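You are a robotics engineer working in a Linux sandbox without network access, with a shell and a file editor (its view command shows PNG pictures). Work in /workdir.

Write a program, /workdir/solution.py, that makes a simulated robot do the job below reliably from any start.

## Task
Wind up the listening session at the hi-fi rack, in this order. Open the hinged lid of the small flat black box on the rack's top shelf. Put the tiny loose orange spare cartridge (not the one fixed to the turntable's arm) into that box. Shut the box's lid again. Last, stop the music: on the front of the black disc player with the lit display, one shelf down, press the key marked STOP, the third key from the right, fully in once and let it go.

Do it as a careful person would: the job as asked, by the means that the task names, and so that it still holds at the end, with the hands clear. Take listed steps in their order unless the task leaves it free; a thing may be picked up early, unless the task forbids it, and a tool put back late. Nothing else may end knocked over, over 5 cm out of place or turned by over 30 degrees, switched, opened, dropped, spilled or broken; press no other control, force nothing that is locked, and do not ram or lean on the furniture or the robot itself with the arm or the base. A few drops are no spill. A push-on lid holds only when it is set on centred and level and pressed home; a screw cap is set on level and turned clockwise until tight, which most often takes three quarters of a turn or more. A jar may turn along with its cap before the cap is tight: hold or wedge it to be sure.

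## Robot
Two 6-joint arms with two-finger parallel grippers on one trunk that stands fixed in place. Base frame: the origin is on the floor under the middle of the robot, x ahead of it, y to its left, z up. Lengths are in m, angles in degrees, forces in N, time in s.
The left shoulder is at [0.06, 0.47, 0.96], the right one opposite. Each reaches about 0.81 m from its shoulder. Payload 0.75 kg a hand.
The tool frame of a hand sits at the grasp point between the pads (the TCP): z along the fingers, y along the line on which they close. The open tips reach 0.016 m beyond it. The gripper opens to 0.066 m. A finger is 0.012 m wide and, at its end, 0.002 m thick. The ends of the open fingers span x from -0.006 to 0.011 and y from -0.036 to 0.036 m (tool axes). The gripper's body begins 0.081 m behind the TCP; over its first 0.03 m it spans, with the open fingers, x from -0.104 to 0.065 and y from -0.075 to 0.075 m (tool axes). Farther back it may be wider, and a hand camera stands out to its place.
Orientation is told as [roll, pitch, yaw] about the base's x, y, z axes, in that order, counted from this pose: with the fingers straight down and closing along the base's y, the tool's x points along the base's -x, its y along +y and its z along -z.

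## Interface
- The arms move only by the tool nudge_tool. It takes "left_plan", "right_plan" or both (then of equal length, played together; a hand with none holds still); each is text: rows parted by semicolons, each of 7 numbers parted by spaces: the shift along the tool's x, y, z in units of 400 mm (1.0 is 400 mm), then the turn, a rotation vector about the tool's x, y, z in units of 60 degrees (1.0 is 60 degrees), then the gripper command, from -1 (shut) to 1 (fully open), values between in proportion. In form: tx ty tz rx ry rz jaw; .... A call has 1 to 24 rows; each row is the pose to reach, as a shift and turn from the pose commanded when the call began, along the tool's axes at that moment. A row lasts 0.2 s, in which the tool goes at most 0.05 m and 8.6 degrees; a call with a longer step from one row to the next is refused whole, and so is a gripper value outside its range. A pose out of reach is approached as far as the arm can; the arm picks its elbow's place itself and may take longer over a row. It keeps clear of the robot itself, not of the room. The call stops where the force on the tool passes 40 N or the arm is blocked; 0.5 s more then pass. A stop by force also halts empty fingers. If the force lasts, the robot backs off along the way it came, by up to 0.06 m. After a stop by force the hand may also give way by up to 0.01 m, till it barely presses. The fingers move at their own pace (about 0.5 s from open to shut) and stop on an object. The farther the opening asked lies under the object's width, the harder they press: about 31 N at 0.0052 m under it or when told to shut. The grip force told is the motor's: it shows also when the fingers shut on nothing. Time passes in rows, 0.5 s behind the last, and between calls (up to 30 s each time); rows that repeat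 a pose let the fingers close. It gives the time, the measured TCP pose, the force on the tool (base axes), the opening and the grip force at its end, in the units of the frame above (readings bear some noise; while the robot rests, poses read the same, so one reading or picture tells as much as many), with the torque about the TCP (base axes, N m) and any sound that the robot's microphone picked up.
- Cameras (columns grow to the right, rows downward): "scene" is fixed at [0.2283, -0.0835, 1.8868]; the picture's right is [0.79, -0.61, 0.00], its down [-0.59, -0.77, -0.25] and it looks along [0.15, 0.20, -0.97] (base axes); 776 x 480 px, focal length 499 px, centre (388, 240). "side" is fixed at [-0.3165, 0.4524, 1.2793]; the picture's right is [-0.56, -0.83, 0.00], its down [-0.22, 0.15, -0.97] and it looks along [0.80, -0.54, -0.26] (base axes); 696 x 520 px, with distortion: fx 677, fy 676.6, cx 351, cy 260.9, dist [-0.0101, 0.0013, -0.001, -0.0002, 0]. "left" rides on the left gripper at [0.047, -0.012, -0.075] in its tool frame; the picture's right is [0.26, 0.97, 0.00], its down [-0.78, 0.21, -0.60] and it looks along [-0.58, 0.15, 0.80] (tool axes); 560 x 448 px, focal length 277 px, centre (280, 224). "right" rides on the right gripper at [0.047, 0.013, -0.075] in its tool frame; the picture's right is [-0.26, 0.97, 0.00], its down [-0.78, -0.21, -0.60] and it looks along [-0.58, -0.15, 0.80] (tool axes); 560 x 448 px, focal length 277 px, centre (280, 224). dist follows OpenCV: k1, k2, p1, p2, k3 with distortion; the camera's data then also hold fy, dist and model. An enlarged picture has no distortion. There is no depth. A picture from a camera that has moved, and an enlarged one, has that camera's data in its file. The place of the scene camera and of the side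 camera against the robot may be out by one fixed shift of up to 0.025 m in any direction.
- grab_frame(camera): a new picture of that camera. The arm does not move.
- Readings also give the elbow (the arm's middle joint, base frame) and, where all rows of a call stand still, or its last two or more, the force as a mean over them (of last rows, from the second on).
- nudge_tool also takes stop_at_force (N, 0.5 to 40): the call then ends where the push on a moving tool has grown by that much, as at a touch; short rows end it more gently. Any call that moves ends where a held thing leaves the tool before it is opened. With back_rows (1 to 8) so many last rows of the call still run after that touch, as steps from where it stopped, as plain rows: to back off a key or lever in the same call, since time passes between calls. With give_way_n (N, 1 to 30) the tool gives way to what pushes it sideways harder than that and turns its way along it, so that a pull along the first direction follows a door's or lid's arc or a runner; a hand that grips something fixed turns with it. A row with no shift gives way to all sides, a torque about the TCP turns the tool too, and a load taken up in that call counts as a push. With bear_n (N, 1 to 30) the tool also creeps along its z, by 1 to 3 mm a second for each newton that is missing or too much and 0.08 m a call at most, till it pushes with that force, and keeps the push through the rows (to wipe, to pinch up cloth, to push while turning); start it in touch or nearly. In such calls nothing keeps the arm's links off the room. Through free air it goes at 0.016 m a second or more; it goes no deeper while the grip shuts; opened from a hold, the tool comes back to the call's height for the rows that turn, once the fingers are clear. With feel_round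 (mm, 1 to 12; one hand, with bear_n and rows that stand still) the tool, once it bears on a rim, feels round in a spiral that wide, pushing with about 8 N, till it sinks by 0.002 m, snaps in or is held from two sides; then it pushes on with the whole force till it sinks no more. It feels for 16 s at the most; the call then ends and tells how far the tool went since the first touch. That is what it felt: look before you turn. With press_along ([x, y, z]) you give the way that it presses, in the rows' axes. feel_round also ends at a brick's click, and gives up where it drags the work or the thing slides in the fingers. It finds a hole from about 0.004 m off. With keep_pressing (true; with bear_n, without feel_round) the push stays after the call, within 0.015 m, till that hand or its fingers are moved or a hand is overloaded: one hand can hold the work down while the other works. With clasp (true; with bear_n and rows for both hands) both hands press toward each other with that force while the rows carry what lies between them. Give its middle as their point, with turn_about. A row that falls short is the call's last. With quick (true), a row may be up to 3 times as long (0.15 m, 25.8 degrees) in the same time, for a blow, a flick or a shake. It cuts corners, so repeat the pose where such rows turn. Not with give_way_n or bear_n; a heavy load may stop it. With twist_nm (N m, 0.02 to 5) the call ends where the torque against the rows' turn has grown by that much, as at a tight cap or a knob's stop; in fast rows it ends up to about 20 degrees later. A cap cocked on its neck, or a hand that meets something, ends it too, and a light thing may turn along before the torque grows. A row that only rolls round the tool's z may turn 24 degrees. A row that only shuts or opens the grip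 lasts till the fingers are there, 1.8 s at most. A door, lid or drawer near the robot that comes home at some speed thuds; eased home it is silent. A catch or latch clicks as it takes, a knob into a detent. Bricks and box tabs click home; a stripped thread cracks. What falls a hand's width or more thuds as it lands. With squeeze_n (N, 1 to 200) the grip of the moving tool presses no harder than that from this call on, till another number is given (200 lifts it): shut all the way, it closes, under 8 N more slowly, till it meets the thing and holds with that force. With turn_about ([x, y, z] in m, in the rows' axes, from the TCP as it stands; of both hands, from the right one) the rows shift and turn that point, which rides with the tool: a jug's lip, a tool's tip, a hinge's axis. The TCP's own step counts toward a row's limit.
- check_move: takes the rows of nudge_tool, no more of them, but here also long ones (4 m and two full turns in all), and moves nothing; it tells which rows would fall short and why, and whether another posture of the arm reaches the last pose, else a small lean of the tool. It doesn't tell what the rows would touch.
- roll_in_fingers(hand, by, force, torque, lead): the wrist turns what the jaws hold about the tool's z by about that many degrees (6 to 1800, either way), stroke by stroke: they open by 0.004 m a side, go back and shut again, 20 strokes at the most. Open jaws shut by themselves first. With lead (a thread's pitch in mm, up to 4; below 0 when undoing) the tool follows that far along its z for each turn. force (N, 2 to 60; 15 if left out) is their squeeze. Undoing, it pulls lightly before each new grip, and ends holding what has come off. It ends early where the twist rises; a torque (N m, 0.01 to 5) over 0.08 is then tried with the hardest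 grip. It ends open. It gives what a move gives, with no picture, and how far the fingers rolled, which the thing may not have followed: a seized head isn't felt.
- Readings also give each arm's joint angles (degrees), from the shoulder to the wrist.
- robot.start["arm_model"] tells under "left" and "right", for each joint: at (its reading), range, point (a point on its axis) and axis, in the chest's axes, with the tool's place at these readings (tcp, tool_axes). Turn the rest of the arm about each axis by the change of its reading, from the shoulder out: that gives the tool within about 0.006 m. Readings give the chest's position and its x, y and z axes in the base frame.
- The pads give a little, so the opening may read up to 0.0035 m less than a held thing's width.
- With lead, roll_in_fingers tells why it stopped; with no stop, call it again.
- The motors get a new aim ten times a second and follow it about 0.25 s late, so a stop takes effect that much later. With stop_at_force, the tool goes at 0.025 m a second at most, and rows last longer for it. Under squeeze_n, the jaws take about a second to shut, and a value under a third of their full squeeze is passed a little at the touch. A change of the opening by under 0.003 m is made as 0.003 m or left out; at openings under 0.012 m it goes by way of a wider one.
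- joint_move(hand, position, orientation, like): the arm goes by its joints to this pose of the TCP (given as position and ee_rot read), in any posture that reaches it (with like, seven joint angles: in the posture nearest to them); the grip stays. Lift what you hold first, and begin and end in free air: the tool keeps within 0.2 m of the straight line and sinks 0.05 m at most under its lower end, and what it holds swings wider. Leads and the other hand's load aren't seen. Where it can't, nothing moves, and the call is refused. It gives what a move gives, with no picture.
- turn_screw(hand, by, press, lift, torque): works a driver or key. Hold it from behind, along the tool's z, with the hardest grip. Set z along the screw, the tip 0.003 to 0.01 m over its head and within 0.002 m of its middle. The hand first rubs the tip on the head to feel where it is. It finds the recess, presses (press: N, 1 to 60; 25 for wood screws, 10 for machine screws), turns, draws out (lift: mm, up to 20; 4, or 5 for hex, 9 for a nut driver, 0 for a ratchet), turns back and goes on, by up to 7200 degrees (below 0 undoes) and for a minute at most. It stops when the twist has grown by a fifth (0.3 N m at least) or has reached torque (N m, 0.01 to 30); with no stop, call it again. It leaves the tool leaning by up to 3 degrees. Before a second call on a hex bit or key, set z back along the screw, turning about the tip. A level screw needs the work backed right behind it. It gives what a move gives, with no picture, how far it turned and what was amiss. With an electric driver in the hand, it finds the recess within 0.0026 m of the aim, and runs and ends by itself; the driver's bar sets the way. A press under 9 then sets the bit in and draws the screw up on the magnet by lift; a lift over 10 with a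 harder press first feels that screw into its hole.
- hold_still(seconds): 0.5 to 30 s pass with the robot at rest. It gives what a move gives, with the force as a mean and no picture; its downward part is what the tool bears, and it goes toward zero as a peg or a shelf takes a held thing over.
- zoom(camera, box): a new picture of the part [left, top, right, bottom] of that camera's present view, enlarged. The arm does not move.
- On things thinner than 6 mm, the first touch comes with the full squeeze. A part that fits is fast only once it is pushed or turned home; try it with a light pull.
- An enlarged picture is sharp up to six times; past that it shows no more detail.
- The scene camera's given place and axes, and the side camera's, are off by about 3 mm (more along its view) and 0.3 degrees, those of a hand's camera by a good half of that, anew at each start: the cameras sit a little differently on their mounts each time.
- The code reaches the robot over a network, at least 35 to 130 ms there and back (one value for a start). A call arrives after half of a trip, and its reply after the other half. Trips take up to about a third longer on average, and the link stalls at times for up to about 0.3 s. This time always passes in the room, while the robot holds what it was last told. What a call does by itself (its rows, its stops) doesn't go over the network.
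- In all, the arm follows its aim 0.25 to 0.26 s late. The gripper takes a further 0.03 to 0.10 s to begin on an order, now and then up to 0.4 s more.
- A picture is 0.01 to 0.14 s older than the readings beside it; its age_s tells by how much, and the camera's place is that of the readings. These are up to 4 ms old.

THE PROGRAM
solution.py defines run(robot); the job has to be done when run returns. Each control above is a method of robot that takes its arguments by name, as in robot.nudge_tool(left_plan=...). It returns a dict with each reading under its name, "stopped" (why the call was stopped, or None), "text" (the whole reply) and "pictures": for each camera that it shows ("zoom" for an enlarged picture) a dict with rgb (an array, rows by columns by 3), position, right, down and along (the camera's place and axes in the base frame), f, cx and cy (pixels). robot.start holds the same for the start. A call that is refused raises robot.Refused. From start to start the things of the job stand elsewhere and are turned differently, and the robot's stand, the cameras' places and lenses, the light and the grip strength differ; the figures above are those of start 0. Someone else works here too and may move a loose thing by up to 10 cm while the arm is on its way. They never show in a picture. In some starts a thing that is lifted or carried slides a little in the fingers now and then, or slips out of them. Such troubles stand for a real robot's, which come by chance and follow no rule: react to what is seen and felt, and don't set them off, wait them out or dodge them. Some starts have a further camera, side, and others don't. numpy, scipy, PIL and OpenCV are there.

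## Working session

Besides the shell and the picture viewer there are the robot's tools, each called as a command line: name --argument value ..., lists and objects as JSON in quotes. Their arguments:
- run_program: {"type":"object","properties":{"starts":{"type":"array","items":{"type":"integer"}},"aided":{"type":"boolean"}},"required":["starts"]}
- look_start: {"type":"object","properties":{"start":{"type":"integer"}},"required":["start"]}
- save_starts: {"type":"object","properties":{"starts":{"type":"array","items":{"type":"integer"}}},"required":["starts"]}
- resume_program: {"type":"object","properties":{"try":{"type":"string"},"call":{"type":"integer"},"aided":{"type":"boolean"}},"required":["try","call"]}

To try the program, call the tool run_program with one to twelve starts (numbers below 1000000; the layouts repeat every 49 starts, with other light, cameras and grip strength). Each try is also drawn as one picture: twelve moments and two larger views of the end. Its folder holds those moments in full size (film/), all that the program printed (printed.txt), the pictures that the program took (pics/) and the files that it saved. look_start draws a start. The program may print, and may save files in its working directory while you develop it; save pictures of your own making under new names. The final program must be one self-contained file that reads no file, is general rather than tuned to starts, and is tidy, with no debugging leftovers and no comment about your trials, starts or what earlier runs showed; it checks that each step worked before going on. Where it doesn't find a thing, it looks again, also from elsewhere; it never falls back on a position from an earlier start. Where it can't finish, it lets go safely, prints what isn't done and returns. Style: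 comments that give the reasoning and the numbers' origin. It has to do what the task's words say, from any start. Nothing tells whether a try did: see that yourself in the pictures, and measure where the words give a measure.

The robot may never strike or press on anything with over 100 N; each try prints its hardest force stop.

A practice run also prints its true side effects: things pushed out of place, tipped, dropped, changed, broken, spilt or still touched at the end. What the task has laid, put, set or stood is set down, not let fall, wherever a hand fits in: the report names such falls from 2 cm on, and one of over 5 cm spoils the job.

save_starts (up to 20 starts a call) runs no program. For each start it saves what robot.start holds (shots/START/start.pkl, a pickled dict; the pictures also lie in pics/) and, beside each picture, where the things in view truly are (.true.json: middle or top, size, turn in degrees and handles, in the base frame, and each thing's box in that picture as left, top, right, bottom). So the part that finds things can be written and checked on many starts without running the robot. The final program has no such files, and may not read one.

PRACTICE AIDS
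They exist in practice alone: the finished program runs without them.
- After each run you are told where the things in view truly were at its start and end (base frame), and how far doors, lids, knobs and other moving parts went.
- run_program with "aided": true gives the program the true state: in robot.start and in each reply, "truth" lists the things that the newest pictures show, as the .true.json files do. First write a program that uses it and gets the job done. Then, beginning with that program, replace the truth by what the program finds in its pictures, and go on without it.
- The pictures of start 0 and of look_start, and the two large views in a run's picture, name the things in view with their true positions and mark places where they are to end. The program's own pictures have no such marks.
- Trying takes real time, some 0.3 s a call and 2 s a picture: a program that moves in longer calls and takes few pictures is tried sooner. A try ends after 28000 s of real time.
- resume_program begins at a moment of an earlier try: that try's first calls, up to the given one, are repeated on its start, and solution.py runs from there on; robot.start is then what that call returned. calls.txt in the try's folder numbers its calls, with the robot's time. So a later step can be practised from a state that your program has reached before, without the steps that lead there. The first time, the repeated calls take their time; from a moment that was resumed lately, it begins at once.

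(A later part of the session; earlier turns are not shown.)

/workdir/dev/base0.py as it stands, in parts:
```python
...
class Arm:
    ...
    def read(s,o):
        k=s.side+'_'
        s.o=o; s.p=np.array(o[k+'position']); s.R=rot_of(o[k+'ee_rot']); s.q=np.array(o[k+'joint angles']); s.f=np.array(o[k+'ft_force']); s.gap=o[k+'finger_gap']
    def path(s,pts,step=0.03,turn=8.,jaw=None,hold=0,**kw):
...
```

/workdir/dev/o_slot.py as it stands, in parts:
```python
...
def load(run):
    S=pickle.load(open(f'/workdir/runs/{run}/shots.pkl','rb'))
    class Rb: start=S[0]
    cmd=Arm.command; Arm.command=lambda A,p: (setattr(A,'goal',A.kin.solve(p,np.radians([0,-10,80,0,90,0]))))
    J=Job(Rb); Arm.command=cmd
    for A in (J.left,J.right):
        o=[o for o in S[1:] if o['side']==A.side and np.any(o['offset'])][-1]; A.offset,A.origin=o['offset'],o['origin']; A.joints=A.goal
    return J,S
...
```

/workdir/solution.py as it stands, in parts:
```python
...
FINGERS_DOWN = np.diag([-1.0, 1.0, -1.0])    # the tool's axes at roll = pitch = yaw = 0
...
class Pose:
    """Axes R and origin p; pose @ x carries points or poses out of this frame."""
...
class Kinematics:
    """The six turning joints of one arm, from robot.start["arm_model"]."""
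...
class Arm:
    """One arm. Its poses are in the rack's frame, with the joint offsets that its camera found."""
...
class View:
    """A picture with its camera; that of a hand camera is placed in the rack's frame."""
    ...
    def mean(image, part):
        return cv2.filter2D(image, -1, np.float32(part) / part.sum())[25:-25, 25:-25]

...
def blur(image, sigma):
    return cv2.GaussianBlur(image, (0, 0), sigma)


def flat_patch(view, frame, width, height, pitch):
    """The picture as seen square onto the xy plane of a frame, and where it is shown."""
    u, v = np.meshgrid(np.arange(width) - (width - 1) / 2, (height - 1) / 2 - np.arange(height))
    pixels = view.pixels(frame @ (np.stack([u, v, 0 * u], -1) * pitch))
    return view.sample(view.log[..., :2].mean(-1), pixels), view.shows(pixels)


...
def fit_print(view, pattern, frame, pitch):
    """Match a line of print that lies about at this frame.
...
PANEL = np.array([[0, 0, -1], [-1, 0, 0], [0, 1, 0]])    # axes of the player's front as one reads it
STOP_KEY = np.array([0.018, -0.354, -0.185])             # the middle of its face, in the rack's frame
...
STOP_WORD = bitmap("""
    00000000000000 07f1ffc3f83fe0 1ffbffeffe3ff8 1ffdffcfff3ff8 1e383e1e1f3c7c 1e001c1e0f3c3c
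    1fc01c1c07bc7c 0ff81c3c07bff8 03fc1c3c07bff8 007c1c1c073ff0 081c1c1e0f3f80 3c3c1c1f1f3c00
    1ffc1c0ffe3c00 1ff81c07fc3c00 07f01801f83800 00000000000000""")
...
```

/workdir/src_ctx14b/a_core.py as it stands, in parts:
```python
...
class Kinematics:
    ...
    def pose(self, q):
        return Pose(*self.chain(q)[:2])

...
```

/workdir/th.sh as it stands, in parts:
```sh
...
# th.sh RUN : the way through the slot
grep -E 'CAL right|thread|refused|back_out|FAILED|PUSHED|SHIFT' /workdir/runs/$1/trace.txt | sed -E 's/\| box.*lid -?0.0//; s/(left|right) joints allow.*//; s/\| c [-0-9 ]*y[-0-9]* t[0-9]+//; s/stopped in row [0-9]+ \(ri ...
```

run_program --starts '[43,92,141,190]' --aided true

```text
start 43: the program ran to its end; ended at 185 s after 160 calls; force stops 0; side effects: none; picture: runs/093_start43/film.png
truly, at the start (base frame, m): stylus box lid middle [0.329, 0.195, 0.916], turned to -0.0 degrees (shut 0.0, open 105.0); spare cartridge middle [0.3, -0.195, 0.893], turned 143.0 degrees; stylus box middle [0.33, 0.195, 0.899], turned -90.0 degrees; disc player stop key middle [0.348, -0.208, 0.701], slid to -0.0 (shut 0.0, open 0.002); brass weight middle [0.365, 0.086, 0.986], turned -90.0 degrees; black turntable speed key middle [0.365, -0.221, 0.98], slid to -0.0 (shut 0.0, open 0.002); turntable lid middle [0.521, -0.096, 1.028], turned to -0.0 degrees (shut 0.0, open 75.0); black turntable start key middle [0.365, -0.261, 0.98], slid to -0.0 (shut 0.0, open 0.002); record middle [0.54, -0.046, 0.995], turned -90.0 degrees; black turntable platter middle [0.54, -0.046, 0.981], turned to -0.0 degrees (shut 0.0, open 360.0); black turntable middle [0.527, -0.096, 0.952], turned -90.0 degrees; fir cone middle [0.4, -0.19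, 0.789], turned -88.0 degrees; black turntable cue lever middle [0.582, -0.276, 0.985], turned to -0.0 degrees (shut 0.0, open 50.0); black turntable arm tube middle [0.636, -0.246, 1.022], turned to -0.1 degrees (shut 0.0, open 14.0); black turntable tonearm middle [0.643, -0.246, 1.016], turned to -0.0 degrees (shut 0.0, open 51.0); disc player open key middle [0.348, -0.08, 0.701], slid to -0.0 (shut 0.0, open 0.002)
truly, at the end (base frame, m): stylus box lid middle [0.329, 0.195, 0.916], turned to -0.0 degrees (shut 0.0, open 105.0); spare cartridge middle [0.3, -0.195, 0.893], turned 143.0 degrees; stylus box middle [0.33, 0.195, 0.899], turned -90.0 degrees; disc player stop key middle [0.348, -0.208, 0.701], slid to -0.0 (shut 0.0, open 0.002); disc player open key middle [0.348, -0.08, 0.701], slid to -0.0 (shut 0.0, open 0.002); disc player play key middle [0.348, -0.13, 0.701], slid to -0.0 (shut 0.0, open 0.002); disc player pause key middle [0.348, -0.17, 0.701], slid to -0.0 (shut 0.0, open 0.002); fir cone middle [0.39, -0.015, 0.791], turned -86.0 degrees; fir cone middle [0.4, -0.19, 0.789], turned -88.0 degrees; disc player back key middle [0.348, -0.248, 0.701], slid to -0.0 (shut 0.0, open 0.002); disc tray middle [0.441, 0.025, 0.726], slid to 0.0 (shut 0.0, open 0.15); disc player power key middle [0.348, 0.085, 0.675], slid to -0.0 (shut 0.0, open 0.002); disc player next key middle [0.348, -0.284, 0.701], slid to -0.0 (shut 0.0, open 0.002); disc player middle [0.525, -0.1, 0.698], turned -90.0 degrees; red ornament middle [0.35, -0.349, 0.649], turned -90.0 degrees; black turntable speed key middle [0.365, -0.221, 0.98], slid to -0.0 (shut 0.0, open 0.002)
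truly, parts that move: stylus box lid turns from 0 (shut) to 105 (open) degrees: -0 at the start, -0 to -0 on the way, -0 at the end; disc player stop key slides from 0 (shut) to 2 (open) mm: -0 at the start, -0 to -0 on the way, -0 at the end; black turntable speed key slides from 0 (shut) to 2 (open) mm: -0 at the start, -0 to -0 on the way, -0 at the end; turntable lid turns from 0 (shut) to 75 (open) degrees: -0 at the start, -0 to -0 on the way, -0 at the end; black turntable start key slides from 0 (shut) to 2 (open) mm: -0 at the start, -0 to -0 on the way, -0 at the end; black turntable platter turns from 0 (shut) to 360 (open) degrees: -0 at the start, -0 to -0 on the way, -0 at the end; black turntable cue lever turns from 0 (shut) to 50 (open) degrees: -0 at the start, -0 to -0 on the way, -0 at the end; black turntable arm tube turns from 0 (shut) to 14 (open) degrees: -0.1 at the start, -0.1 to -0.1 on the way, -0.1 at the end
FAILED the STOP key isn't seen

start 92: the program ran to its end; ended at 168 s after 135 calls; force stops 0; side effects: none; picture: runs/093_start92/film.png
truly, at the start (base frame, m): stylus box lid middle [0.329, 0.195, 0.916], turned to -0.0 degrees (shut 0.0, open 105.0); spare cartridge middle [0.3, -0.195, 0.893], turned 143.0 degrees; stylus box middle [0.33, 0.195, 0.899], turned -90.0 degrees; disc player stop key middle [0.348, -0.208, 0.701], slid to -0.0 (shut 0.0, open 0.002); brass weight middle [0.365, 0.086, 0.986], turned -90.0 degrees; black turntable speed key middle [0.365, -0.221, 0.98], slid to -0.0 (shut 0.0, open 0.002); black turntable start key middle [0.365, -0.261, 0.98], slid to -0.0 (shut 0.0, open 0.002); turntable lid middle [0.521, -0.096, 1.028], turned to -0.0 degrees (shut 0.0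, open 75.0); record middle [0.54, -0.046, 0.995], turned -90.0 degrees; black turntable platter middle [0.54, -0.046, 0.981], turned to -0.0 degrees (shut 0.0, open 360.0); black turntable middle [0.527, -0.096, 0.952], turned -90.0 degrees; fir cone middle [0.39, -0.015, 0.791], turned -86.0 degrees; fir cone middle [0.4, -0.19, 0.789], turned -88.0 degrees; black turntable cue lever middle [0.582, -0.276, 0.985], turned to -0.0 degrees (shut 0.0, open 50.0); black turntable arm tube middle [0.636, -0.246, 1.022], turned to -0.1 degrees (shut 0.0, open 14.0); black turntable tonearm middle [0.643, -0.246, 1.016], turned to -0.0 degrees (shut 0.0, open 51.0)
truly, at the end (base frame, m): stylus box lid middle [0.329, 0.195, 0.916], turned to -0.0 degrees (shut 0.0, open 105.0); spare cartridge middle [0.3, -0.195, 0.893], turned 143.0 degrees; stylus box middle [0.33, 0.195, 0.899], turned -90.0 degrees; disc player stop key middle [0.348, -0.208, 0.701], slid to -0.0 (shut 0.0, open 0.002); disc player open key middle [0.348, -0.08, 0.701], slid to -0.0 (shut 0.0, open 0.002); disc player play key middle [0.348, -0.13, 0.701], slid to -0.0 (shut 0.0, open 0.002); disc player pause key middle [0.348, -0.17, 0.701], slid to -0.0 (shut 0.0, open 0.002); fir cone middle [0.39, -0.015, 0.791], turned -86.0 degrees; fir cone middle [0.4, -0.19, 0.789], turned -88.0 degrees; disc player back key middle [0.348, -0.248, 0.701], slid to -0.0 (shut 0.0, open 0.002); fir cone middle [0.445, -0.088, 0.79], turned -93.0 degrees; disc tray middle [0.441, 0.025, 0.726], slid to 0.0 (shut 0.0, open 0.15); disc player power key middle [0.348, 0.085, 0.675], slid to -0.0 (shut 0.0, open 0.002); disc player next key middle [0.348, -0.284, 0.701], slid to -0.0 (shut 0.0, open 0.002);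 disc player middle [0.525, -0.1, 0.698], turned -90.0 degrees; red ornament middle [0.35, -0.349, 0.649], turned -90.0 degrees
truly, parts that move: stylus box lid turns from 0 (shut) to 105 (open) degrees: -0 at the start, -0 to -0 on the way, -0 at the end; disc player stop key slides from 0 (shut) to 2 (open) mm: -0 at the start, -0 to 2 on the way, -0 at the end; black turntable speed key slides from 0 (shut) to 2 (open) mm: -0 at the start, -0 to -0 on the way, -0 at the end; black turntable start key slides from 0 (shut) to 2 (open) mm: -0 at the start, -0 to -0 on the way, -0 at the end; turntable lid turns from 0 (shut) to 75 (open) degrees: -0 at the start, -0 to -0 on the way, -0 at the end; black turntable platter turns from 0 (shut) to 360 (open) degrees: -0 at the start, -0 to -0 on the way, -0 at the end; black turntable cue lever turns from 0 (shut) to 50 (open) degrees: -0 at the start, -0 to -0 on the way, -0 at the end; black turntable arm tube turns from 0 (shut) to 14 (open) degrees: -0.1 at the start, -0.1 to -0.1 on the way, -0.1 at the end

start 141: the program ran to its end; ended at 173 s after 136 calls; force stops 0; side effects: none; picture: runs/093_start141/film.png
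truly, at the start (base frame, m): stylus box lid middle [0.329, 0.195, 0.916], turned to -0.0 degrees (shut 0.0, open 105.0); spare cartridge middle [0.3, -0.195, 0.893], turned 143.0 degrees; stylus box middle [0.33, 0.195, 0.899], turned -90.0 degrees; disc player stop key middle [0.348, -0.208, 0.701], slid to -0.0 (shut 0.0, open 0.002); brass weight middle [0.365, 0.086, 0.986], turned -90.0 degrees; black turntable start key middle [0.365, -0.261, 0.98], slid to -0.0 (shut 0.0, open 0.002); black turntable speed key middle [0.365, -0.221, 0.98], slid to -0.0 (shut 0.0, open 0.002); record middle [0.54, -0.046, 0.995], turned -90.0 degrees; black turntable cue lever middle [0.582, -0.276, 0.985], turned to -0.0 degrees (shut 0.0, open 50.0); black turntable platter middle [0.54, -0.046, 0.981], turned to -0.0 degrees (shut 0.0, open 360.0); turntable lid middle [0.521, -0.096, 1.028], turned to -0.0 degrees (shut 0.0, open 75.0); fir cone middle [0.401, -0.828, 0.967], turned -96.0 degrees; fir cone middle [0.39, -0.015, 0.791], turned -86.0 degrees; black turntable arm tube middle [0.636, -0.246, 1.022], turned to -0.1 degrees (shut 0.0, open 14.0); black turntable tonearm middle [0.643, -0.246, 1.016], turned to -0.0 degrees (shut 0.0, open 51.0); black turntable middle [0.527, -0.096, 0.952], turned -90.0 degrees
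truly, at the end (base frame, m): stylus box lid middle [0.329, 0.195, 0.916], turned to -0.0 degrees (shut 0.0, open 105.0); spare cartridge middle [0.3, -0.195, 0.893], turned 143.0 degrees; stylus box middle [0.33, 0.195, 0.899], turned -90.0 degrees; disc player stop key middle [0.348, -0.208, 0.701], slid to -0.0 (shut 0.0, open 0.002); disc player open key middle [0.348, -0.08, 0.701], slid to -0.0 (shut 0.0, open 0.002); disc player play key middle [0.348, -0.13, 0.701], slid to -0.0 (shut 0.0, open 0.002); disc player pause key middle [0.348, -0.17, 0.701], slid to -0.0 (shut 0.0, open 0.002); fir cone middle [0.39, -0.015, 0.791], turned -86.0 degrees; fir cone middle [0.4, -0.19, 0.789], turned -88.0 degrees; disc player back key middle [0.348, -0.248, 0.701], slid to -0.0 (shut 0.0, open 0.002); fir cone middle [0.445, -0.088, 0.79], turned -93.0 degrees; disc tray middle [0.441, 0.025, 0.726], slid to 0.0 (shut 0.0, open 0.15); disc player power key middle [0.348, 0.085, 0.675], slid to -0.0 (shut 0.0, open 0.002); disc player next key middle [0.348, -0.284, 0.701], slid to -0.0 (shut 0.0, open 0.002); disc player middle [0.525, -0.1, 0.698], turned -90.0 degrees; red ornament middle [0.35, -0.349, 0.649], turned -90.0 degrees
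truly, parts that move: stylus box lid turns from 0 (shut) to 105 (open) degrees: -0 at the start, -0 to -0 on the way, -0 at the end; disc player stop key slides from 0 (shut) to 2 (open) mm: -0 at the start, -0 to 2 on the way, -0 at the end; black turntable start key slides from 0 (shut) to 2 (open) mm: -0 at the start, -0 to -0 on the way, -0 at the end; black turntable speed key slides from 0 (shut) to 2 (open) mm: -0 at the start, -0 to -0 on the way, -0 at the end; black turntable cue lever turns from 0 (shut) to 50 (open) degrees: -0 at the start, -0 to -0 on the way, -0 at the end; black turntable platter turns from 0 (shut) to 360 (open) degrees: -0 at the start, -0 to -0 on the way, -0 at the end; turntable lid turns from 0 (shut) to 75 (open) degrees: -0 at the start, -0 to -0 on the way, -0 at the end; black turntable arm tube turns from 0 (shut) to 14 (open) degrees: -0.1 at the start, -0.1 to -0.1 on the way, -0.1 at the end

start 190: the program ran to its end; ended at 277 s after 256 calls; force stops 0; side effects: none; picture: runs/093_start190/film.png
truly, at the start (base frame, m): stylus box lid middle [0.329, 0.195, 0.916], turned to -0.0 degrees (shut 0.0, open 105.0); spare cartridge middle [0.3, -0.195, 0.893], turned 143.0 degrees; stylus box middle [0.33, 0.195, 0.899], turned -90.0 degrees; disc player stop key middle [0.348, -0.208, 0.701], slid to -0.0 (shut 0.0, open 0.002); brass weight middle [0.365, 0.086, 0.986], turned -90.0 degrees; black turntable speed key middle [0.365, -0.221, 0.98], slid to -0.0 (shut 0.0, open 0.002); black turntable start key middle [0.365, -0.261, 0.98], slid to -0.0 (shut 0.0, open 0.002); turntable lid middle [0.521, -0.096, 1.028], turned to -0.0 degrees (shut 0.0, open 75.0); record middle [0.54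, -0.046, 0.995], turned -90.0 degrees; black turntable platter middle [0.54, -0.046, 0.981], turned to -0.0 degrees (shut 0.0, open 360.0); black turntable middle [0.527, -0.096, 0.952], turned -90.0 degrees; fir cone middle [0.39, -0.015, 0.791], turned -86.0 degrees; fir cone middle [0.4, -0.19, 0.789], turned -88.0 degrees; fir cone middle [0.445, -0.088, 0.79], turned -93.0 degrees; black turntable cue lever middle [0.582, -0.276, 0.985], turned to -0.0 degrees (shut 0.0, open 50.0); black turntable arm tube middle [0.636, -0.246, 1.022], turned to -0.1 degrees (shut 0.0, open 14.0)
truly, at the end (base frame, m): stylus box lid middle [0.329, 0.195, 0.916], turned to -0.0 degrees (shut 0.0, open 105.0); spare cartridge middle [0.3, -0.195, 0.893], turned 143.0 degrees; stylus box middle [0.33, 0.195, 0.899], turned -90.0 degrees; disc player stop key middle [0.348, -0.208, 0.701], slid to -0.0 (shut 0.0, open 0.002); disc player open key middle [0.348, -0.08, 0.701], slid to -0.0 (shut 0.0, open 0.002); disc player play key middle [0.348, -0.13, 0.701], slid to -0.0 (shut 0.0, open 0.002); disc player pause key middle [0.348, -0.17, 0.701], slid to -0.0 (shut 0.0, open 0.002); fir cone middle [0.39, -0.015, 0.791], turned -86.0 degrees; fir cone middle [0.4, -0.19, 0.789], turned -88.0 degrees; fir cone middle [0.445, -0.088, 0.79], turned -93.0 degrees; disc tray middle [0.441, 0.025, 0.726], slid to 0.0 (shut 0.0, open 0.15); disc player power key middle [0.348, 0.085, 0.675], slid to -0.0 (shut 0.0, open 0.002); disc player middle [0.525, -0.1, 0.698], turned -90.0 degrees; red ornament middle [0.35, -0.349, 0.649], turned -90.0 degrees; black turntable speed key middle [0.365, -0.221, 0.98], slid to -0.0 (shut 0.0, open 0.002); black turntable middle [0.527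, -0.096, 0.952], turned -90.0 degrees
truly, parts that move: stylus box lid turns from 0 (shut) to 105 (open) degrees: -0 at the start, -0 to -0 on the way, -0 at the end; disc player stop key slides from 0 (shut) to 2 (open) mm: -0 at the start, -0 to 2 on the way, -0 at the end; black turntable speed key slides from 0 (shut) to 2 (open) mm: -0 at the start, -0 to -0 on the way, -0 at the end; black turntable start key slides from 0 (shut) to 2 (open) mm: -0 at the start, -0 to -0 on the way, -0 at the end; turntable lid turns from 0 (shut) to 75 (open) degrees: -0 at the start, -0 to -0 on the way, -0 at the end; black turntable platter turns from 0 (shut) to 360 (open) degrees: -0 at the start, -0 to -0 on the way, -0 at the end; black turntable cue lever turns from 0 (shut) to 50 (open) degrees: -0 at the start, -0 to -0 on the way, -0 at the end; black turntable arm tube turns from 0 (shut) to 14 (open) degrees: -0.1 at the start, -0.1 to -0.1 on the way, -0.1 at the end
```

```bash
cd /workdir; for s in 43 190; do echo == $s; grep -vE '^(tour|survey|__init__|\?)' runs/093_start$s/trace.txt | sed -E 's/\| box.*lid -?0.0//; s/(left|right) joints allow.*//; s/\| c [-0-9 ]*y[-0-9]* t[0-9]+//; s/  +/ /g' | awk '/refused/{r++; last=$0; if(r==1) print substr($0,1,330); next} {if(r>1) print "  r" r, substr(last,1,330); print substr($0,1,(/WAY/?600:130)); r=0}' | tail -n +2 | awk '!/^thread/ || $7<-120' | head -60; done; ls runs/093_start43/pics
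```

```text
== 43
CAL right 6 [-1.02 0.04 0.04 4.63 0.17 1.15] [-1. 9. -5.] 0.15247410787470167
press_stop:1378 l n2 t72 tip -76 340 302 h7 d80 g66 f 2 0 0 
WAY 208/900/d71 208/896/d72 208/893/d73 208/889/d74 208/886/d74 208/882/d75 208/880/d78 208/878/d80 208/874/d81 209/873/d83 210/871/d84 210/867/d85 211/866/d88 212/864/d89 212/861/d90 213/859/d92 213/856/d94 213/854/d96 214/852/d98 215/850/d100 217/850/d101 220/850/d103 223/849/d105 226/849/d105 229/848/d105 232/847/d105 234/846/d105 236/845/d103 239/845/d102 242/845/d100 245/844/d99 247/844/d97 250/843/d96 251/842/d94 252/840/d92 252/837/d91 253/834/d90 253/832/d88 254/829/d87 254/827/d85 255/824/d84 255/823/d81 256/821/d79 257/818/d78 257/816/d76 258/814/d74 258/812/d72 259/809/d71 260/807/d
press_stop:1382 r n25 t85 tip -83 -243 92 h0 d71 g0 f 0 -2 4 
thread:1406 r n4 t87 tip -87 -238 87 h0 d71 g0 f 0 1 5 
thread:1406 r n4 t88 tip -88 -238 75 h0 d71 g0 f 0 2 6 
thread:1406 r n4 t90 tip -88 -238 64 h0 d71 g0 f 0 2 6 
thread:1406 r n4 t91 tip -88 -237 52 h1 d71 g0 f 1 2 6 
thread:1406 r n4 t92 tip -87 -237 39 h0 d71 g0 f 0 2 6 
thread:1406 r n4 t94 tip -87 -237 27 h0 d71 g0 f 0 1 6 
thread:1406 r n4 t95 tip -87 -237 15 h0 d71 g0 f 0 2 7 
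thread:1406 r n4 t97 tip -88 -237 3 h1 d71 g0 f 0 2 7 
thread:1406 r n4 t98 tip -88 -237 -9 h0 d71 g0 f 0 2 6 
thread:1406 r n4 t100 tip -88 -237 -21 h0 d71 g0 f 0 3 6 
thread:1406 r n4 t101 tip -88 -237 -33 h0 d71 g0 f 0 2 6 
thread:1406 r n4 t103 tip -88 -236 -45 h1 d71 g0 f 0 1 6 
thread:1406 r n4 t104 tip -88 -236 -58 h0 d71 g0 f 0 3 6 
thread:1406 r n4 t106 tip -87 -237 -69 h0 d71 g0 f 0 3 6 
thread:1406 r n4 t107 tip -88 -235 -81 h1 d71 g0 f -1 3 5 
thread:1406 r n4 t109 tip -91 -237 -94 h0 d73 g0 f -3 -12 5 
thread:1406 r n4 t110 tip -94 -235 -105 h1 d74 g0 f -2 -8 4 
thread:1406 r n4 t112 tip -106 -237 -115 h2 d81 g0 f -4 -11 4 
thread:1406 r n4 t113 tip -112 -237 -123 h3 d85 g0 f -4 -12 5 
thread:1406 r n4 t114 tip -118 -237 -129 h100 d89 g0 f -4 -10 5 
thread:1406 r n4 t116 tip -130 -236 -136 h177 d83 g0 f -7 -13 3 
thread:1406 r n4 t117 tip -136 -237 -138 h179 d78 g0 f -7 -13 3 
thread:1406 r n4 t119 tip -135 -237 -138 h178 d74 g0 f -8 -13 4 
thread:1406 r n4 t120 tip -124 -236 -141 h178 d75 g0 f -4 -9 5 
thread:1406 r n4 t122 tip -108 -236 -145 h178 d79 g0 f 4 10 -6 
thread:1406 r n4 t123 tip -92 -237 -148 h179 d83 g0 f 5 12 -3 
 refused 246/855/d92 -> 246/844/d91 247/842/d89 247/840/d87 247/840/d87 | right hand would fall short: row 1, 2, 3, 4 (row 1: the arm would meet the robot's body; short by 0.012 m and 1.0 degrees; no clear posture reaches the last pose from here; it does with the tool turned by [-12.0, 10.0, -1.0] degrees about the base axes)
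  r11  refused 246/855/d92 -> 254/848/d91 260/847/d91 257/843/d89 257/840/d87 257/840/d87 | right hand would fall short: row 1, 2, 3, 4, 5 (row 1: the arm would meet the robot's body; short by 0.012 m and 1.0 degrees; another posture of the arm reaches the last pose)
thread:1406 r n5 t126 tip -73 -236 -151 h179 d89 g0 f -5 0 8 the right wrist leant on something, up to 24 N
 refused 258/840/d87 -> 254/851/d86 249/849/d86 248/834/d85 248/832/d83 248/832/d83 | right hand would fall short: row 2, 3, 4, 5 (row 2: the arm would meet the robot's body; short by 0.005 m and 0.0 degrees; no clear posture reaches the last pose from here; it does with the tool turned by [-12.0, 9.0, -1.0] degrees about the ba
  r7  refused 258/840/d87 -> 253/837/d87 254/834/d85 254/832/d83 254/832/d83 | right hand would fall short: row 2 (row 2: the arm would meet the robot's body; short by 0.004 m and 2.0 degrees; another posture of the arm reaches the last pose)
thread:1406 r n4 t128 tip -66 -234 -156 h8 d86 g0 f -4 -1 9 the right wrist leant on something, up to 31 N
 refused 255/832/d83 -> 250/843/d81 249/827/d81 250/826/d78 250/826/d78 | right hand would fall short: row 1, 2, 3, 4 (row 1: the arm would meet the robot's body; short by 0.01 m and 2.0 degrees; no clear posture reaches the last pose from here; it does with the tool turned by [-11.0, 9.0, -2.0] degrees about the base axes)
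  r5  refused 255/832/d83 -> 253/830/d82 253/827/d81 254/826/d78 254/826/d78 | right hand would fall short: row 2 (row 2: the arm would meet the robot's body; short by 0.003 m and 1.0 degrees; another posture of the arm reaches the last pose)
thread:1406 r n4 t129 tip -53 -237 -167 h0 d81 g0 f 2 3 5 the right wrist leant on something, up to 26 N
 refused 255/826/d78 -> 252/837/d75 251/822/d75 251/820/d73 251/820/d73 | right hand would fall short: row 1, 2, 3, 4 (row 1: the arm would meet the robot's body; short by 0.009 m and 2.0 degrees; no clear posture reaches the last pose from here; it does with the tool turned by [-11.0, 9.0, -3.0] degrees about the base axes)
  r2  refused 255/826/d78 -> 253/834/d75 252/822/d75 252/820/d73 252/820/d73 | right hand would fall short: row 1, 2 (row 1: the arm would meet the robot's body; short by 0.005 m and 2.0 degrees; another posture of the arm reaches the last pose)
thread:1406 r n4 t131 tip -44 -236 -171 h1 d76 g0 f 1 4 5 
thread:1406 r n4 t132 tip -35 -235 -176 h1 d71 g0 f 1 2 4 
thread:1406 r n4 t134 tip -26 -237 -181 h0 d67 g0 f 1 2 5 
thread:1406 r n4 t135 tip -18 -239 -186 h0 d63 g0 f -1 -4 4 
thread:1406 r n4 t137 tip -8 -237 -188 h0 d57 g0 f 1 2 4 
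thread:1406 r n2 t138 tip -4 -236 -185 h0 d55 g0 f 1 4 3 
thread:1411 r n16 t142 tip -2 -351 -190 h0 d55 g0 f 3 6 -11 
seek_key:1509 r n5 t143 tip 0 -329 -197 h0 d55 g0 f -3 -9 9 
seek_key:1509 r n3 t145 tip -1 -319 -194 h0 d55 g0 f 0 -4 -7 
seek_key:1509 r n4 t146 tip -1 -335 -200 h1 d55 g0 f 1 4 3 
FAILED the STOP key isn't seen seek_key:1513
back_out:1424 r n26 t153 tip -24 -238 -186 h0 d68 g0 f 0 0 -9 
withdraw:948 l n2 t154 tip -73 341 295 h7 d81 g66 f 0 -1 6 
withdraw:948 r n2 t155 tip -25 -242 -186 h-1 d68 g0 f 4 14 -10 
press_stop:1378 l n2 t156 tip -73 341 295 h7 d81 g66 f 0 -1 4 
WAY 208/900/d71 208/896/d72 208/893/d73 208/889/d74 208/886/d74 208/882/d75 208/880/d78 208/878/d80 208/874/d81 209/873/d83 210/871/d84 210/867/d85 211/866/d88 212/864/d89 212/861/d90 213/859/d92 213/856/d94 213/854/d96 214/852/d98 215/850/d100 217/850/d101 220/850/d103 223/849/d105 226/849/d105 229/848/d105 232/847/d105 234/846/d105 236/845/d103 239/845/d102 242/845/d100 245/844/d99 247/844/d97 250/843/d96 251/842/d94 252/840/d92 252/837/d91 253/834/d90 253/832/d88 254/829/d87 254/827/d85 255/824/d84 255/823/d81 256/821/d79 257/818/d78 257/816/d76 258/814/d74 258/812/d72 259/809/d71 260/807/d
thread:1406 r n4 t167 tip -21 -240 -185 h0 d65 g0 f 0 -2 5 
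thread:1406 r n4 t168 tip -14 -239 -190 h0 d62 g0 f 0 -3 6 
thread:1406 r n3 t170 tip -5 -240 -186 h0 d55 g0 f 2 3 3 
== 190
CAL right 6 [-1.07 -0.02 -0.02 4.61 0.4 1.08] [-3.5 5.5 -5. ] 0.19654951346569188
press_stop:1378 l n2 t69 tip -79 338 300 h7 d80 g66 f 2 0 1 
WAY 206/900/d71 206/896/d71 206/892/d72 206/889/d73 206/885/d74 206/882/d75 206/880/d77 206/877/d79 206/874/d80 207/872/d81 208/870/d83 209/868/d85 209/865/d86 210/863/d88 211/861/d89 211/858/d91 211/856/d93 212/854/d95 212/851/d96 213/850/d99 216/850/d101 219/850/d103 221/849/d104 224/849/d105 227/848/d105 230/847/d105 232/846/d104 235/845/d103 237/845/d102 240/845/d100 243/844/d98 245/844/d97 248/844/d95 250/843/d93 251/841/d91 251/839/d90 252/836/d89 252/833/d86 253/831/d85 253/829/d83 254/826/d82 254/823/d81 255/821/d80 256/819/d77 256/818/d75 257/815/d73 257/812/d72 258/810/d71 259/808/d7
press_stop:1382 r n26 t82 tip -84 -242 93 h0 d71 g0 f 1 0 3 
thread:1406 r n4 t84 tip -86 -238 86 h0 d71 g0 f 1 1 6 
thread:1406 r n4 t85 tip -86 -239 73 h0 d71 g0 f 1 3 6 
thread:1406 r n4 t87 tip -86 -238 63 h0 d71 g0 f 1 2 6 
thread:1406 r n4 t88 tip -86 -239 50 h0 d71 g0 f 0 1 7 
thread:1406 r n4 t90 tip -86 -238 38 h0 d71 g0 f 0 2 5 
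thread:1406 r n4 t91 tip -86 -238 27 h0 d71 g0 f 0 3 5 
thread:1406 r n4 t93 tip -86 -238 14 h0 d71 g0 f 0 2 5 
thread:1406 r n4 t94 tip -86 -238 2 h0 d71 g0 f 2 2 6 
thread:1406 r n4 t96 tip -86 -238 -10 h0 d71 g0 f 1 1 7 
thread:1406 r n4 t97 tip -86 -237 -22 h0 d71 g0 f 1 2 6 
thread:1406 r n4 t98 tip -87 -238 -34 h0 d71 g0 f 0 4 5 
thread:1406 r n4 t100 tip -87 -238 -46 h1 d71 g0 f 0 3 5 
thread:1406 r n4 t101 tip -87 -238 -58 h0 d71 g0 f 0 3 6 
thread:1406 r n4 t103 tip -87 -238 -70 h0 d71 g0 f 0 3 6 
thread:1406 r n4 t104 tip -87 -239 -82 h0 d71 g0 f 0 2 5 
thread:1406 r n4 t106 tip -89 -239 -95 h0 d72 g0 f -3 -8 4 
thread:1406 r n4 t107 tip -93 -237 -105 h1 d74 g0 f -3 -11 5 
thread:1406 r n4 t109 tip -101 -237 -115 h2 d79 g0 f -5 -10 5 
thread:1406 r n4 t110 tip -108 -238 -123 h3 d85 g0 f -5 -14 4 
thread:1406 r n4 t112 tip -116 -238 -130 h27 d89 g0 f -5 -12 3 
thread:1406 r n4 t113 tip -124 -238 -137 h174 d85 g0 f -5 -13 4 
 refused 210/857/d91 -> 210/854/d93 212/853/d95 214/852/d97 214/852/d97 | right hand would fall short: row 1, 2, 3, 4 (row 1: the arm would meet the robot's body; short by 0.003 m and 2.0 degrees; no clear posture reaches the last pose from here; it does with the tool turned by [-11.0, 10.0, 1.0] degrees about the base axes)
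  r14  refused 210/857/d91 -> 217/856/d92 224/855/d93 225/853/d95 227/852/d97 227/852/d97 | right hand would fall short: row 1, 2, 3 (row 1: the arm would meet the robot's body; short by 0.006 m and 1.0 degrees; another posture of the arm reaches the last pose)
back_out:1426 r n64 t129 tip -85 -239 92 h0 d71 g0 f 0 -1 -9 
back_out:1427 r n24 t134 tip -74 -617 300 h25 d80 g0 f 8 1 7 
press_stop:1382 r n22 t139 tip -84 -241 94 h0 d71 g0 f -3 -14 -4 
thread:1406 r n4 t141 tip -87 -240 85 h0 d71 g0 f 0 -1 4 
thread:1406 r n4 t142 tip -87 -239 74 h0 d71 g0 f 0 2 7 
thread:1406 r n4 t144 tip -87 -240 62 h0 d71 g0 f 0 2 6 
thread:1406 r n4 t145 tip -87 -239 50 h0 d71 g0 f 0 1 7 
thread:1406 r n4 t147 tip -87 -239 38 h0 d71 g0 f 0 2 6 
thread:1406 r n4 t148 tip -87 -239 26 h0 d71 g0 f 0 2 6 
thread:1406 r n4 t150 tip -87 -240 14 h-1 d71 g0 f 0 0 5 
thread:1406 r n4 t151 tip -87 -239 2 h0 d71 g0 f 0 3 7 
thread:1406 r n4 t152 tip -87 -240 -11 h0 d71 g0 f 0 0 5 
thread:1406 r n4 t154 tip -86 -239 -22 h0 d70 g0 f 1 2 7 
thread:1406 r n4 t155 tip -88 -239 -34 h0 d71 g0 f 0 3 6 
thread:1406 r n4 t157 tip -88 -239 -46 h0 d71 g0 f 0 3 6 
thread:1406 r n4 t158 tip -87 -239 -58 h0 d71 g0 f 0 3 6 
thread:1406 r n4 t160 tip -87 -239 -70 h0 d71 g0 f 0 4 5 
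thread:1406 r n4 t161 tip -87 -239 -82 h0 d71 g0 f 1 3 5 
thread:1406 r n4 t163 tip -88 -240 -95 h0 d72 g0 f -3 -8 4 
thread:1406 r n4 t164 tip -93 -239 -106 h0 d75 g0 f -5 -12 5 
thread:1406 r n4 t166 tip -102 -239 -116 h0 d79 g0 f -4 -10 5 
thread:1406 r n4 t167 tip -109 -239 -124 h-3 d85 g0 f -5 -14 3 
thread:1406 r n4 t168 tip -117 -239 -130 h-53 d89 g0 f -5 -12 3 
thread:1406 r n4 t170 tip -124 -239 -136 h179 d85 g0 f -6 -12 4 
 refused 209/856/d92 -> 210/854/d93 211/852/d95 214/852/d97 214/852/d97 | right hand would fall short: row 1, 2, 3, 4 (row 1: the arm would meet the robot's body; short by 0.003 m and 2.0 degrees; no clear posture reaches the last pose from here; it does with the tool turned by [-12.0, 10.0, 1.0] degrees about the base axes)
  r14  refused 209/856/d92 -> 216/855/d92 223/854/d93 224/852/d95 227/852/d97 227/852/d97 | right hand would fall short: row 1 (row 1: the arm would meet the robot's body; short by 0.005 m and 1.0 degrees; another posture of the arm reaches the last pose)
back_out:1426 r n64 t186 tip -87 -240 91 h-2 d70 g0 f 1 0 -8 
back_out:1427 r n30 t193 tip -81 -618 302 h24 d79 g0 f 7 0 7 
press_stop:1382 r n21 t198 tip -86 -240 95 h0 d70 g0 f -3 -14 -2 
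thread:1406 r n4 t199 tip -88 -239 87 h0 d70 g0 f 0 2 6 
thread:1406 r n4 t201 tip -88 -239 75 h0 d70 g0 f 0 3 6 
thread:1406 r n4 t202 tip -88 -239 64 h0 d70 g0 f 0 3 6 
thread:1406 r n4 t204 tip -87 -239 51 h0 d70 g0 f 0 3 7 
000_left.json
000_left.png
000_right.json
000_right.png
000_scene.json
000_scene.png
000_side.json
000_side.png
003_scene.json
003_scene.png
005_left.json
005_left.png
008_left.json
008_left.png
010_left.json
010_left.png
013_left.json
013_left.png
015_left.json
015_left.png
019_left.json
019_left.png
023_left.json
023_left.png
027_right.json
027_right.png
030_right.json
030_right.png
032_right.json
032_right.png
035_right.json
035_right.png
037_right.json
037_right.png
040_right.json
040_right.png
156_right.json
156_right.png
158_right.json
158_right.png
160_right.json
160_right.png
177_right.json
177_right.png
179_right.json
179_right.png
181_right.json
181_right.png
```

```bash
cd /workdir; sed -n '/^STOP_KEY/,$p' src/g_things.py
```

```text
STOP_KEY = np.array([0.018, -0.354, -0.185])             # the middle of its face, in the rack's frame

# "STOP" as printed on it, 0.4 mm a pixel.
STOP_WORD = bitmap("""
    00000000000000 07f1ffc3f83fe0 1ffbffeffe3ff8 1ffdffcfff3ff8 1e383e1e1f3c7c 1e001c1e0f3c3c
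    1fc01c1c07bc7c 0ff81c3c07bff8 03fc1c3c07bff8 007c1c1c073ff0 081c1c1e0f3f80 3c3c1c1f1f3c00
    1ffc1c0ffe3c00 1ff81c07fc3c00 07f01801f83800 00000000000000""")


def find_stop_key(view):
    """The middle of the key that is marked STOP, or None."""
    pattern, frame, pitch = 1 + np.pad(STOP_WORD, ((6, 6), (4, 4))), Pose(PANEL, STOP_KEY), 0.0004
    image = blur(flat_patch(view, frame, 164, 88, pitch)[0], 1)    # 20 mm to either side, 12 mm up and down
    _, _, _, (u, v) = cv2.minMaxLoc(cv2.matchTemplate(image, blur(pattern, 1.5), cv2.TM_CCOEFF_NORMED))
    _, frame, _ = fit_print(view, pattern, frame @ Pose(np.eye(3), np.array([u - 50, 30 - v, 0]) * pitch), pitch)
    word, shown = flat_patch(view, frame, *STOP_WORD.shape[::-1], pitch)    # all keys have that outline
    score = np.corrcoef(word.ravel(), blur(STOP_WORD, 0.8).ravel())[0, 1]
    return frame.p if score > 0.7 and shown.mean() > 0.7 else None
```

```bash
cd /workdir; python3 - <<'EOF'
from PIL import Image
ims=[Image.open(f'runs/093_start43/pics/{n}_right.png') for n in (156,158,160)]+[Image.open('runs/092_start43/pics/358_right.png')]
W=Image.new('RGB',(1120,896))
for i,im in enumerate(ims): W.paste(im,(560*(i%2),448*(i//2)))
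W.save('/tmp/k43.png')
EOF
cat > dev/o_key43.py <<'EOF'
import sys,pickle; sys.path.insert(0,'/workdir')
exec(open('/workdir/solution.py').read())
for run_ in sys.argv[1:]:
    S=pickle.load(open(f'/workdir/runs/{run_}/shots.pkl','rb'))
    class R: start=S[0]
    A=Arm.__new__(Arm); A.kin=Kinematics(S[0],'right'); A.side='right'
    for o in S[1:]:
        if not o['who'].startswith('seek_key'): continue
        A.offset,A.origin,A.joints=o['offset'],o['origin'],o['joints']; A.reply=o; A.gap=o['gap']
        R_=Rotation.from_euler("xyz", o["right_ee_rot"], degrees=True).as_matrix(); A.read=Pose(R_@FINGERS_DOWN,o['right_position'])
        view=View(o['pictures']['right'],A)
        pattern, frame, pitch = 1 + np.pad(STOP_WORD, ((6, 6), (4, 4))), Pose(PANEL, STOP_KEY), 0.0004
        image = blur(flat_patch(view, frame, 164, 88, pitch)[0], 1)
        _, m, _, (u, v) = cv2.minMaxLoc(cv2.matchTemplate(image, blur(pattern, 1.5), cv2.TM_CCOEFF_NORMED))
        _, frame, _ = fit_print(view, pattern, frame @ Pose(np.eye(3), np.array([u - 50, 30 - v, 0]) * pitch), pitch)
        word, shown = flat_patch(view, frame, *STOP_WORD.shape[::-1], pitch)
        score = np.corrcoef(word.ravel(), blur(STOP_WORD, 0.8).ravel())[0, 1]
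        print(run_,round(m,2),u,v,(frame.p*1000).round(1),round(score,2),shown.mean().round(2))
        big=flat_patch(view, Pose(PANEL, STOP_KEY), 264, 128, pitch)[0]
        cv2.imwrite(f'/tmp/kp_{run_}_{len(globals().setdefault("N",[]))}.png',cv2.resize(np.uint8(np.clip((big-big.min())/(np.ptp(big))*255,0,255)),None,fx=2,fy=2)); N.append(1)
EOF
python3 dev/o_key43.py 093_start43 093_start92 093_start141 093_start190; sed -n '/^def flat_patch/,/^def [a-z_]*(.*):$/p;/^def fit_print/,/^def /p' src/*.py | head -70
```

```text
def flat_patch(view, frame, width, height, pitch):
    """The picture as seen square onto the xy plane of a frame, and where it is shown."""
    u, v = np.meshgrid(np.arange(width) - (width - 1) / 2, (height - 1) / 2 - np.arange(height))
    pixels = view.pixels(frame @ (np.stack([u, v, 0 * u], -1) * pitch))
    return view.sample(view.log[..., :2].mean(-1), pixels), view.shows(pixels)


def unshaded(image, shown):
def fit_print(view, pattern, frame, pitch):
    """Match a line of print that lies about at this frame.

    Gives the correlation, the better frame, and how far the print is stretched or slanted,
    which it is if it lies in another plane. Its height tells nothing, as blur adds to that.
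    """
    pattern = np.pad(pattern, 12)
    height, width = pattern.shape
    image, shown = flat_patch(view, frame, width + 60, height + 36, pitch)
    if shown[18:-18, 30:-30].mean() < 0.7:
        return 0, frame, 1
    image, pattern = unshaded(image, shown), unshaded(pattern, np.ones_like(pattern))
    soft = max(0.8, 0.6 * np.linalg.norm(frame.p - view.camera.p) / view.f / pitch)    # the camera's own blur
    warp = np.float32([[1, 0, 30], [0, 1, 18]])
    try:
        for sigma in (3, 1.5, 0.5):
            score, warp = cv2.findTransformECC(blur(pattern, np.hypot(sigma, soft)), blur(image, sigma), warp,
                                               cv2.MOTION_AFFINE, (3, 40, 1e-4), shown.astype(np.uint8), 1)
    except cv2.error:
        return 0, frame, 1
    along, across, _ = warp.T
    u, v = warp @ [(width - 1) / 2, (height - 1) / 2, 1] - [(width + 59) / 2, (height + 35) / 2]
    better = frame @ Pose(yawed(np.degrees(np.arctan2(-along[1], along[0]))), [u * pitch, -v * pitch, 0])
    return score, better, np.hypot(np.linalg.norm(along) - 1, along @ across)


def find_label(view, plane, radius):Traceback (most recent call last):
  File "<stdin>", line 2, in <module>
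    fp = builtins.open(filename, "rb")
FileNotFoundError: [Errno 2] No such file or directory: 'runs/092_start43/pics/358_right.png'
Traceback (most recent call last):
  File "/workdir/dev/o_key43.py", line 10, in <module>
    R_=Rotation.from_euler("xyz", o["right_ee_rot"], degrees=True).as_matrix(); A.read=Pose(R_@FINGERS_DOWN,o['right_position'])
                                  ~^^^^^^^^^^^^^^^^
KeyError: 'right_ee_rot'
```

View /tmp/k43.png

```text
The path /tmp/k43.png does not exist. Please provide a valid path.
```

```bash
cd /workdir; sed -n '/^class View/,/def pixels/p' src/d_view.py; ls runs/092_start43/pics | tail -4; head -20 dev/o_slot4.py; python3 - <<'EOF'
from PIL import Image
ims=[Image.open(f'runs/093_start43/pics/{n}_right.png') for n in (156,158,160,177)]
W=Image.new('RGB',(1120,896))
for i,im in enumerate(ims): W.paste(im,(560*(i%2),448*(i//2)))
W.save('/tmp/k43.png')
EOF
```

```text
class View:
    """A picture with its camera; that of a hand camera is placed in the rack's frame."""

    def __init__(self, picture, arm=None):
        self.rgb = picture["rgb"]
        self.log = np.log(self.rgb.astype(np.float32) + 12)    # evens out light and shade on black
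        self.f, self.centre = picture["f"], np.array([picture["cx"], picture["cy"]])
        axes = nearest_rotation(np.array([picture["right"], picture["down"], picture["along"]]).T)
        self.camera = Pose(axes, picture["position"])
        self.free = np.ones(self.rgb.shape[:2], np.uint8)
        if arm:
            self.joints = arm.joints
            self.mount = arm.read.inv() @ self.camera
            for side in (-1, 1):
                rail = [[x, side * y, -0.066] for x in (-0.03, 0.014) for y in (arm.gap / 2, 0.075)]
                outline = self.pixels(arm.read @ np.vstack([finger_points(side, arm.gap), rail]))
                cv2.fillConvexPoly(self.free, cv2.convexHull(np.clip(outline, -5e3, 5e3).astype(np.int32)), 0)
            self.free = cv2.erode(self.free, np.ones((9, 9), np.uint8))
            self.camera = arm.pose @ self.mount
            self.lines = self.segments()

    def pixels(self, points):
171_left.json
171_left.png
394_right.json
394_right.png
import sys,time; sys.path.insert(0,'/workdir/dev')
from o_slot import *
import o_slot
allp=['shelf','pillars',"turntable's feet",'plinth','cover','player','fir cones on it','left speaker','right speaker',"robot's table"]
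for run in sys.argv[1:]:
    J,S=load(run); A=J.right; t=time.process_time()
    try: way=J.plan_to_key()
    except Failed as e: print(run,e); continue
    t=time.process_time()-t; q=A.posture(way[0]); path=None if q is None else A.track(way,q)
    if path is None: print(run,'NO TRACK'); continue
    T=A.clearance(path,0,[n for n in allp if n!="robot's table"]); O=A.clearance(path,0,["robot's table"])
    W=min(room_distance(P@cuboid_points((-.041,-.041,-.18),(.041,.041,-.111),0.004)+A.origin,A.origin,["robot's table"]).min() for P in way)
    z=way[-1].R[:,2]; z0=way[0].R[:,2]
    print(run,(A.origin*1000).round(),'n',len(way),'y %.0f'%(way[0].p[1]*1000),'dip %.0f>%.0f h%.0f'%(np.degrees(np.arcsin(-z0[2])),np.degrees(np.arcsin(-z[2])),np.degrees(np.arctan2(z[1],z[0]))),'table %.1f other %.1f wrist %.1f mean8 %.1f'%(T.min()*1000,O.min()*1000,W*1000,np.sort(np.minimum(T,O))[:8].mean()*1000),'cpu %.1f'%t,flush=True)
```

View /tmp/k43.png

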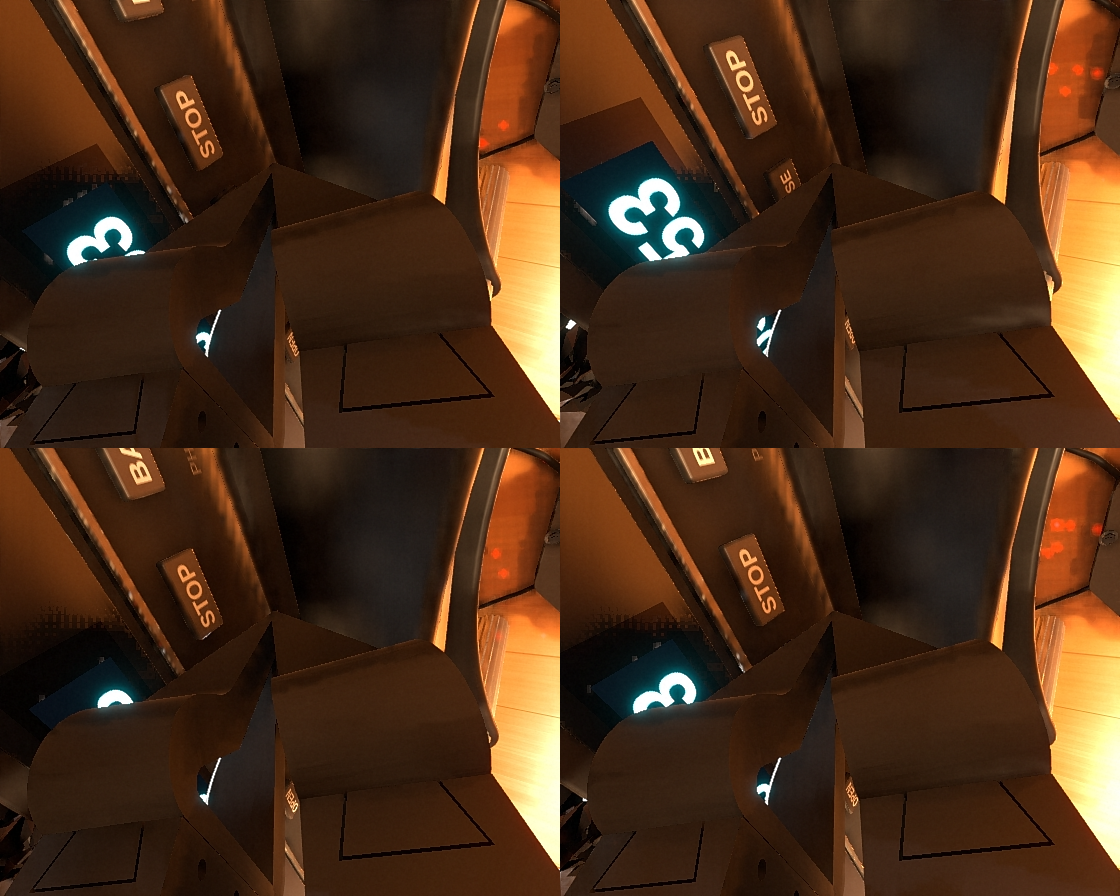

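```bash
cd /workdir; cat > dev/o_key43.py <<'EOF'
import sys,pickle,glob; sys.path.insert(0,'/workdir')
exec(''.join(open(f).read() for f in sorted(glob.glob('/workdir/src/*.py'))))
def views(run_):
    S=pickle.load(open(f'/workdir/runs/{run_}/shots.pkl','rb'))
    A=Arm.__new__(Arm); A.kin=Kinematics(S[0],'right'); A.side='right'
    for o in S[1:]:
        if not o.get('who','').startswith('seek_key'): continue
        A.offset,A.origin,A.joints=o['offset'],o['origin'],o['joints']; A.reply=o; A.gap=o['gap']
        A.read=A.kin.pose(A.joints)
        yield View(o['pictures']['right'],A)
if __name__=='__main__':
  N=[]
  for run_ in sys.argv[1:]:
    for view in views(run_):
        pattern, frame, pitch = 1 + np.pad(STOP_WORD, ((6, 6), (4, 4))), Pose(PANEL, STOP_KEY), 0.0004
        image = blur(flat_patch(view, frame, 164, 88, pitch)[0], 1)
        _, m, _, (u, v) = cv2.minMaxLoc(cv2.matchTemplate(image, blur(pattern, 1.5), cv2.TM_CCOEFF_NORMED))
        s0, frame, st = fit_print(view, pattern, frame @ Pose(np.eye(3), np.array([u - 50, 30 - v, 0]) * pitch), pitch)
        word, shown = flat_patch(view, frame, *STOP_WORD.shape[::-1], pitch)
        score = np.corrcoef(word.ravel(), blur(STOP_WORD, 0.8).ravel())[0, 1]
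        print(run_,round(m,2),u,v,(frame.p*1000).round(1),'ecc',round(s0,2),'stretch',round(st,3),'score',round(score,2),shown.mean().round(2))
        big=flat_patch(view, Pose(PANEL, STOP_KEY), 264, 128, pitch)[0]
        N.append(cv2.resize(np.uint8(np.clip((big-big.min())/(np.ptp(big))*255,0,255)),None,fx=1.5,fy=1.5))
  N+=[N[0]*0]*(-len(N)%3); cv2.imwrite('/tmp/kp.png',np.vstack([np.hstack(N[i:i+3]) for i in range(0,len(N),3)]))
EOF
python3 dev/o_key43.py 093_start43 093_start92 093_start141 093_start190 090_start39 090_start131 091_start103; grep -h 'CAL right' runs/093_start*/trace.txt
```

```text
093_start43 0.8 47 37 [  18.  -352.8 -187.5] ecc 0.93 stretch 0.083 score 0.57 1.0
093_start43 0.84 50 37 [  18.  -353.8 -187.5] ecc 0.91 stretch 0.072 score 0.57 1.0
093_start43 0.78 46 36 [  18.  -352.3 -187.2] ecc 0.91 stretch 0.091 score 0.58 1.0
093_start43 0.8 47 36 [  18.  -352.8 -187.2] ecc 0.93 stretch 0.08 score 0.59 1.0
093_start43 0.82 49 36 [  18.  -353.6 -187.2] ecc 0.92 stretch 0.076 score 0.59 1.0
093_start43 0.78 46 36 [  18.  -352.3 -187.3] ecc 0.9 stretch 0.085 score 0.59 1.0
093_start92 0.88 41 37 [  18.  -350.6 -187.8] ecc 0.94 stretch 0.053 score 0.76 1.0
093_start141 0.89 41 26 [  18.  -350.1 -183.3] ecc 0.92 stretch 0.026 score 0.91 1.0
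093_start190 0.91 48 30 [  18.  -353.1 -184.7] ecc 0.94 stretch 0.008 score 0.94 1.0
090_start39 0.92 41 21 [  18.  -350.5 -181.4] ecc 0.96 stretch 0.012 score 0.94 1.0
090_start131 0.9 46 24 [  18.  -352.3 -182.4] ecc 0.94 stretch 0.001 score 0.95 1.0
091_start103 0.9 47 28 [  18.  -352.8 -184.1] ecc 0.89 stretch 0.006 score 0.83 1.0
CAL right 6 [-1.28 -0.11 -0.11  4.49  0.35  0.59] [-2.  3. -4.] 0.23695892074978303
CAL right 6 [-1.07 -0.02 -0.02  4.61  0.4   1.08] [-3.5  5.5 -5. ] 0.19654951346569188
CAL right 6 [-1.02  0.04  0.04  4.63  0.17  1.15] [-1.  9. -5.] 0.15247410787470167
CAL right 6 [-1.11  0.01  0.01  4.61  0.24  1.01] [-2.5  6.5 -3. ] 0.19424083092213698
```

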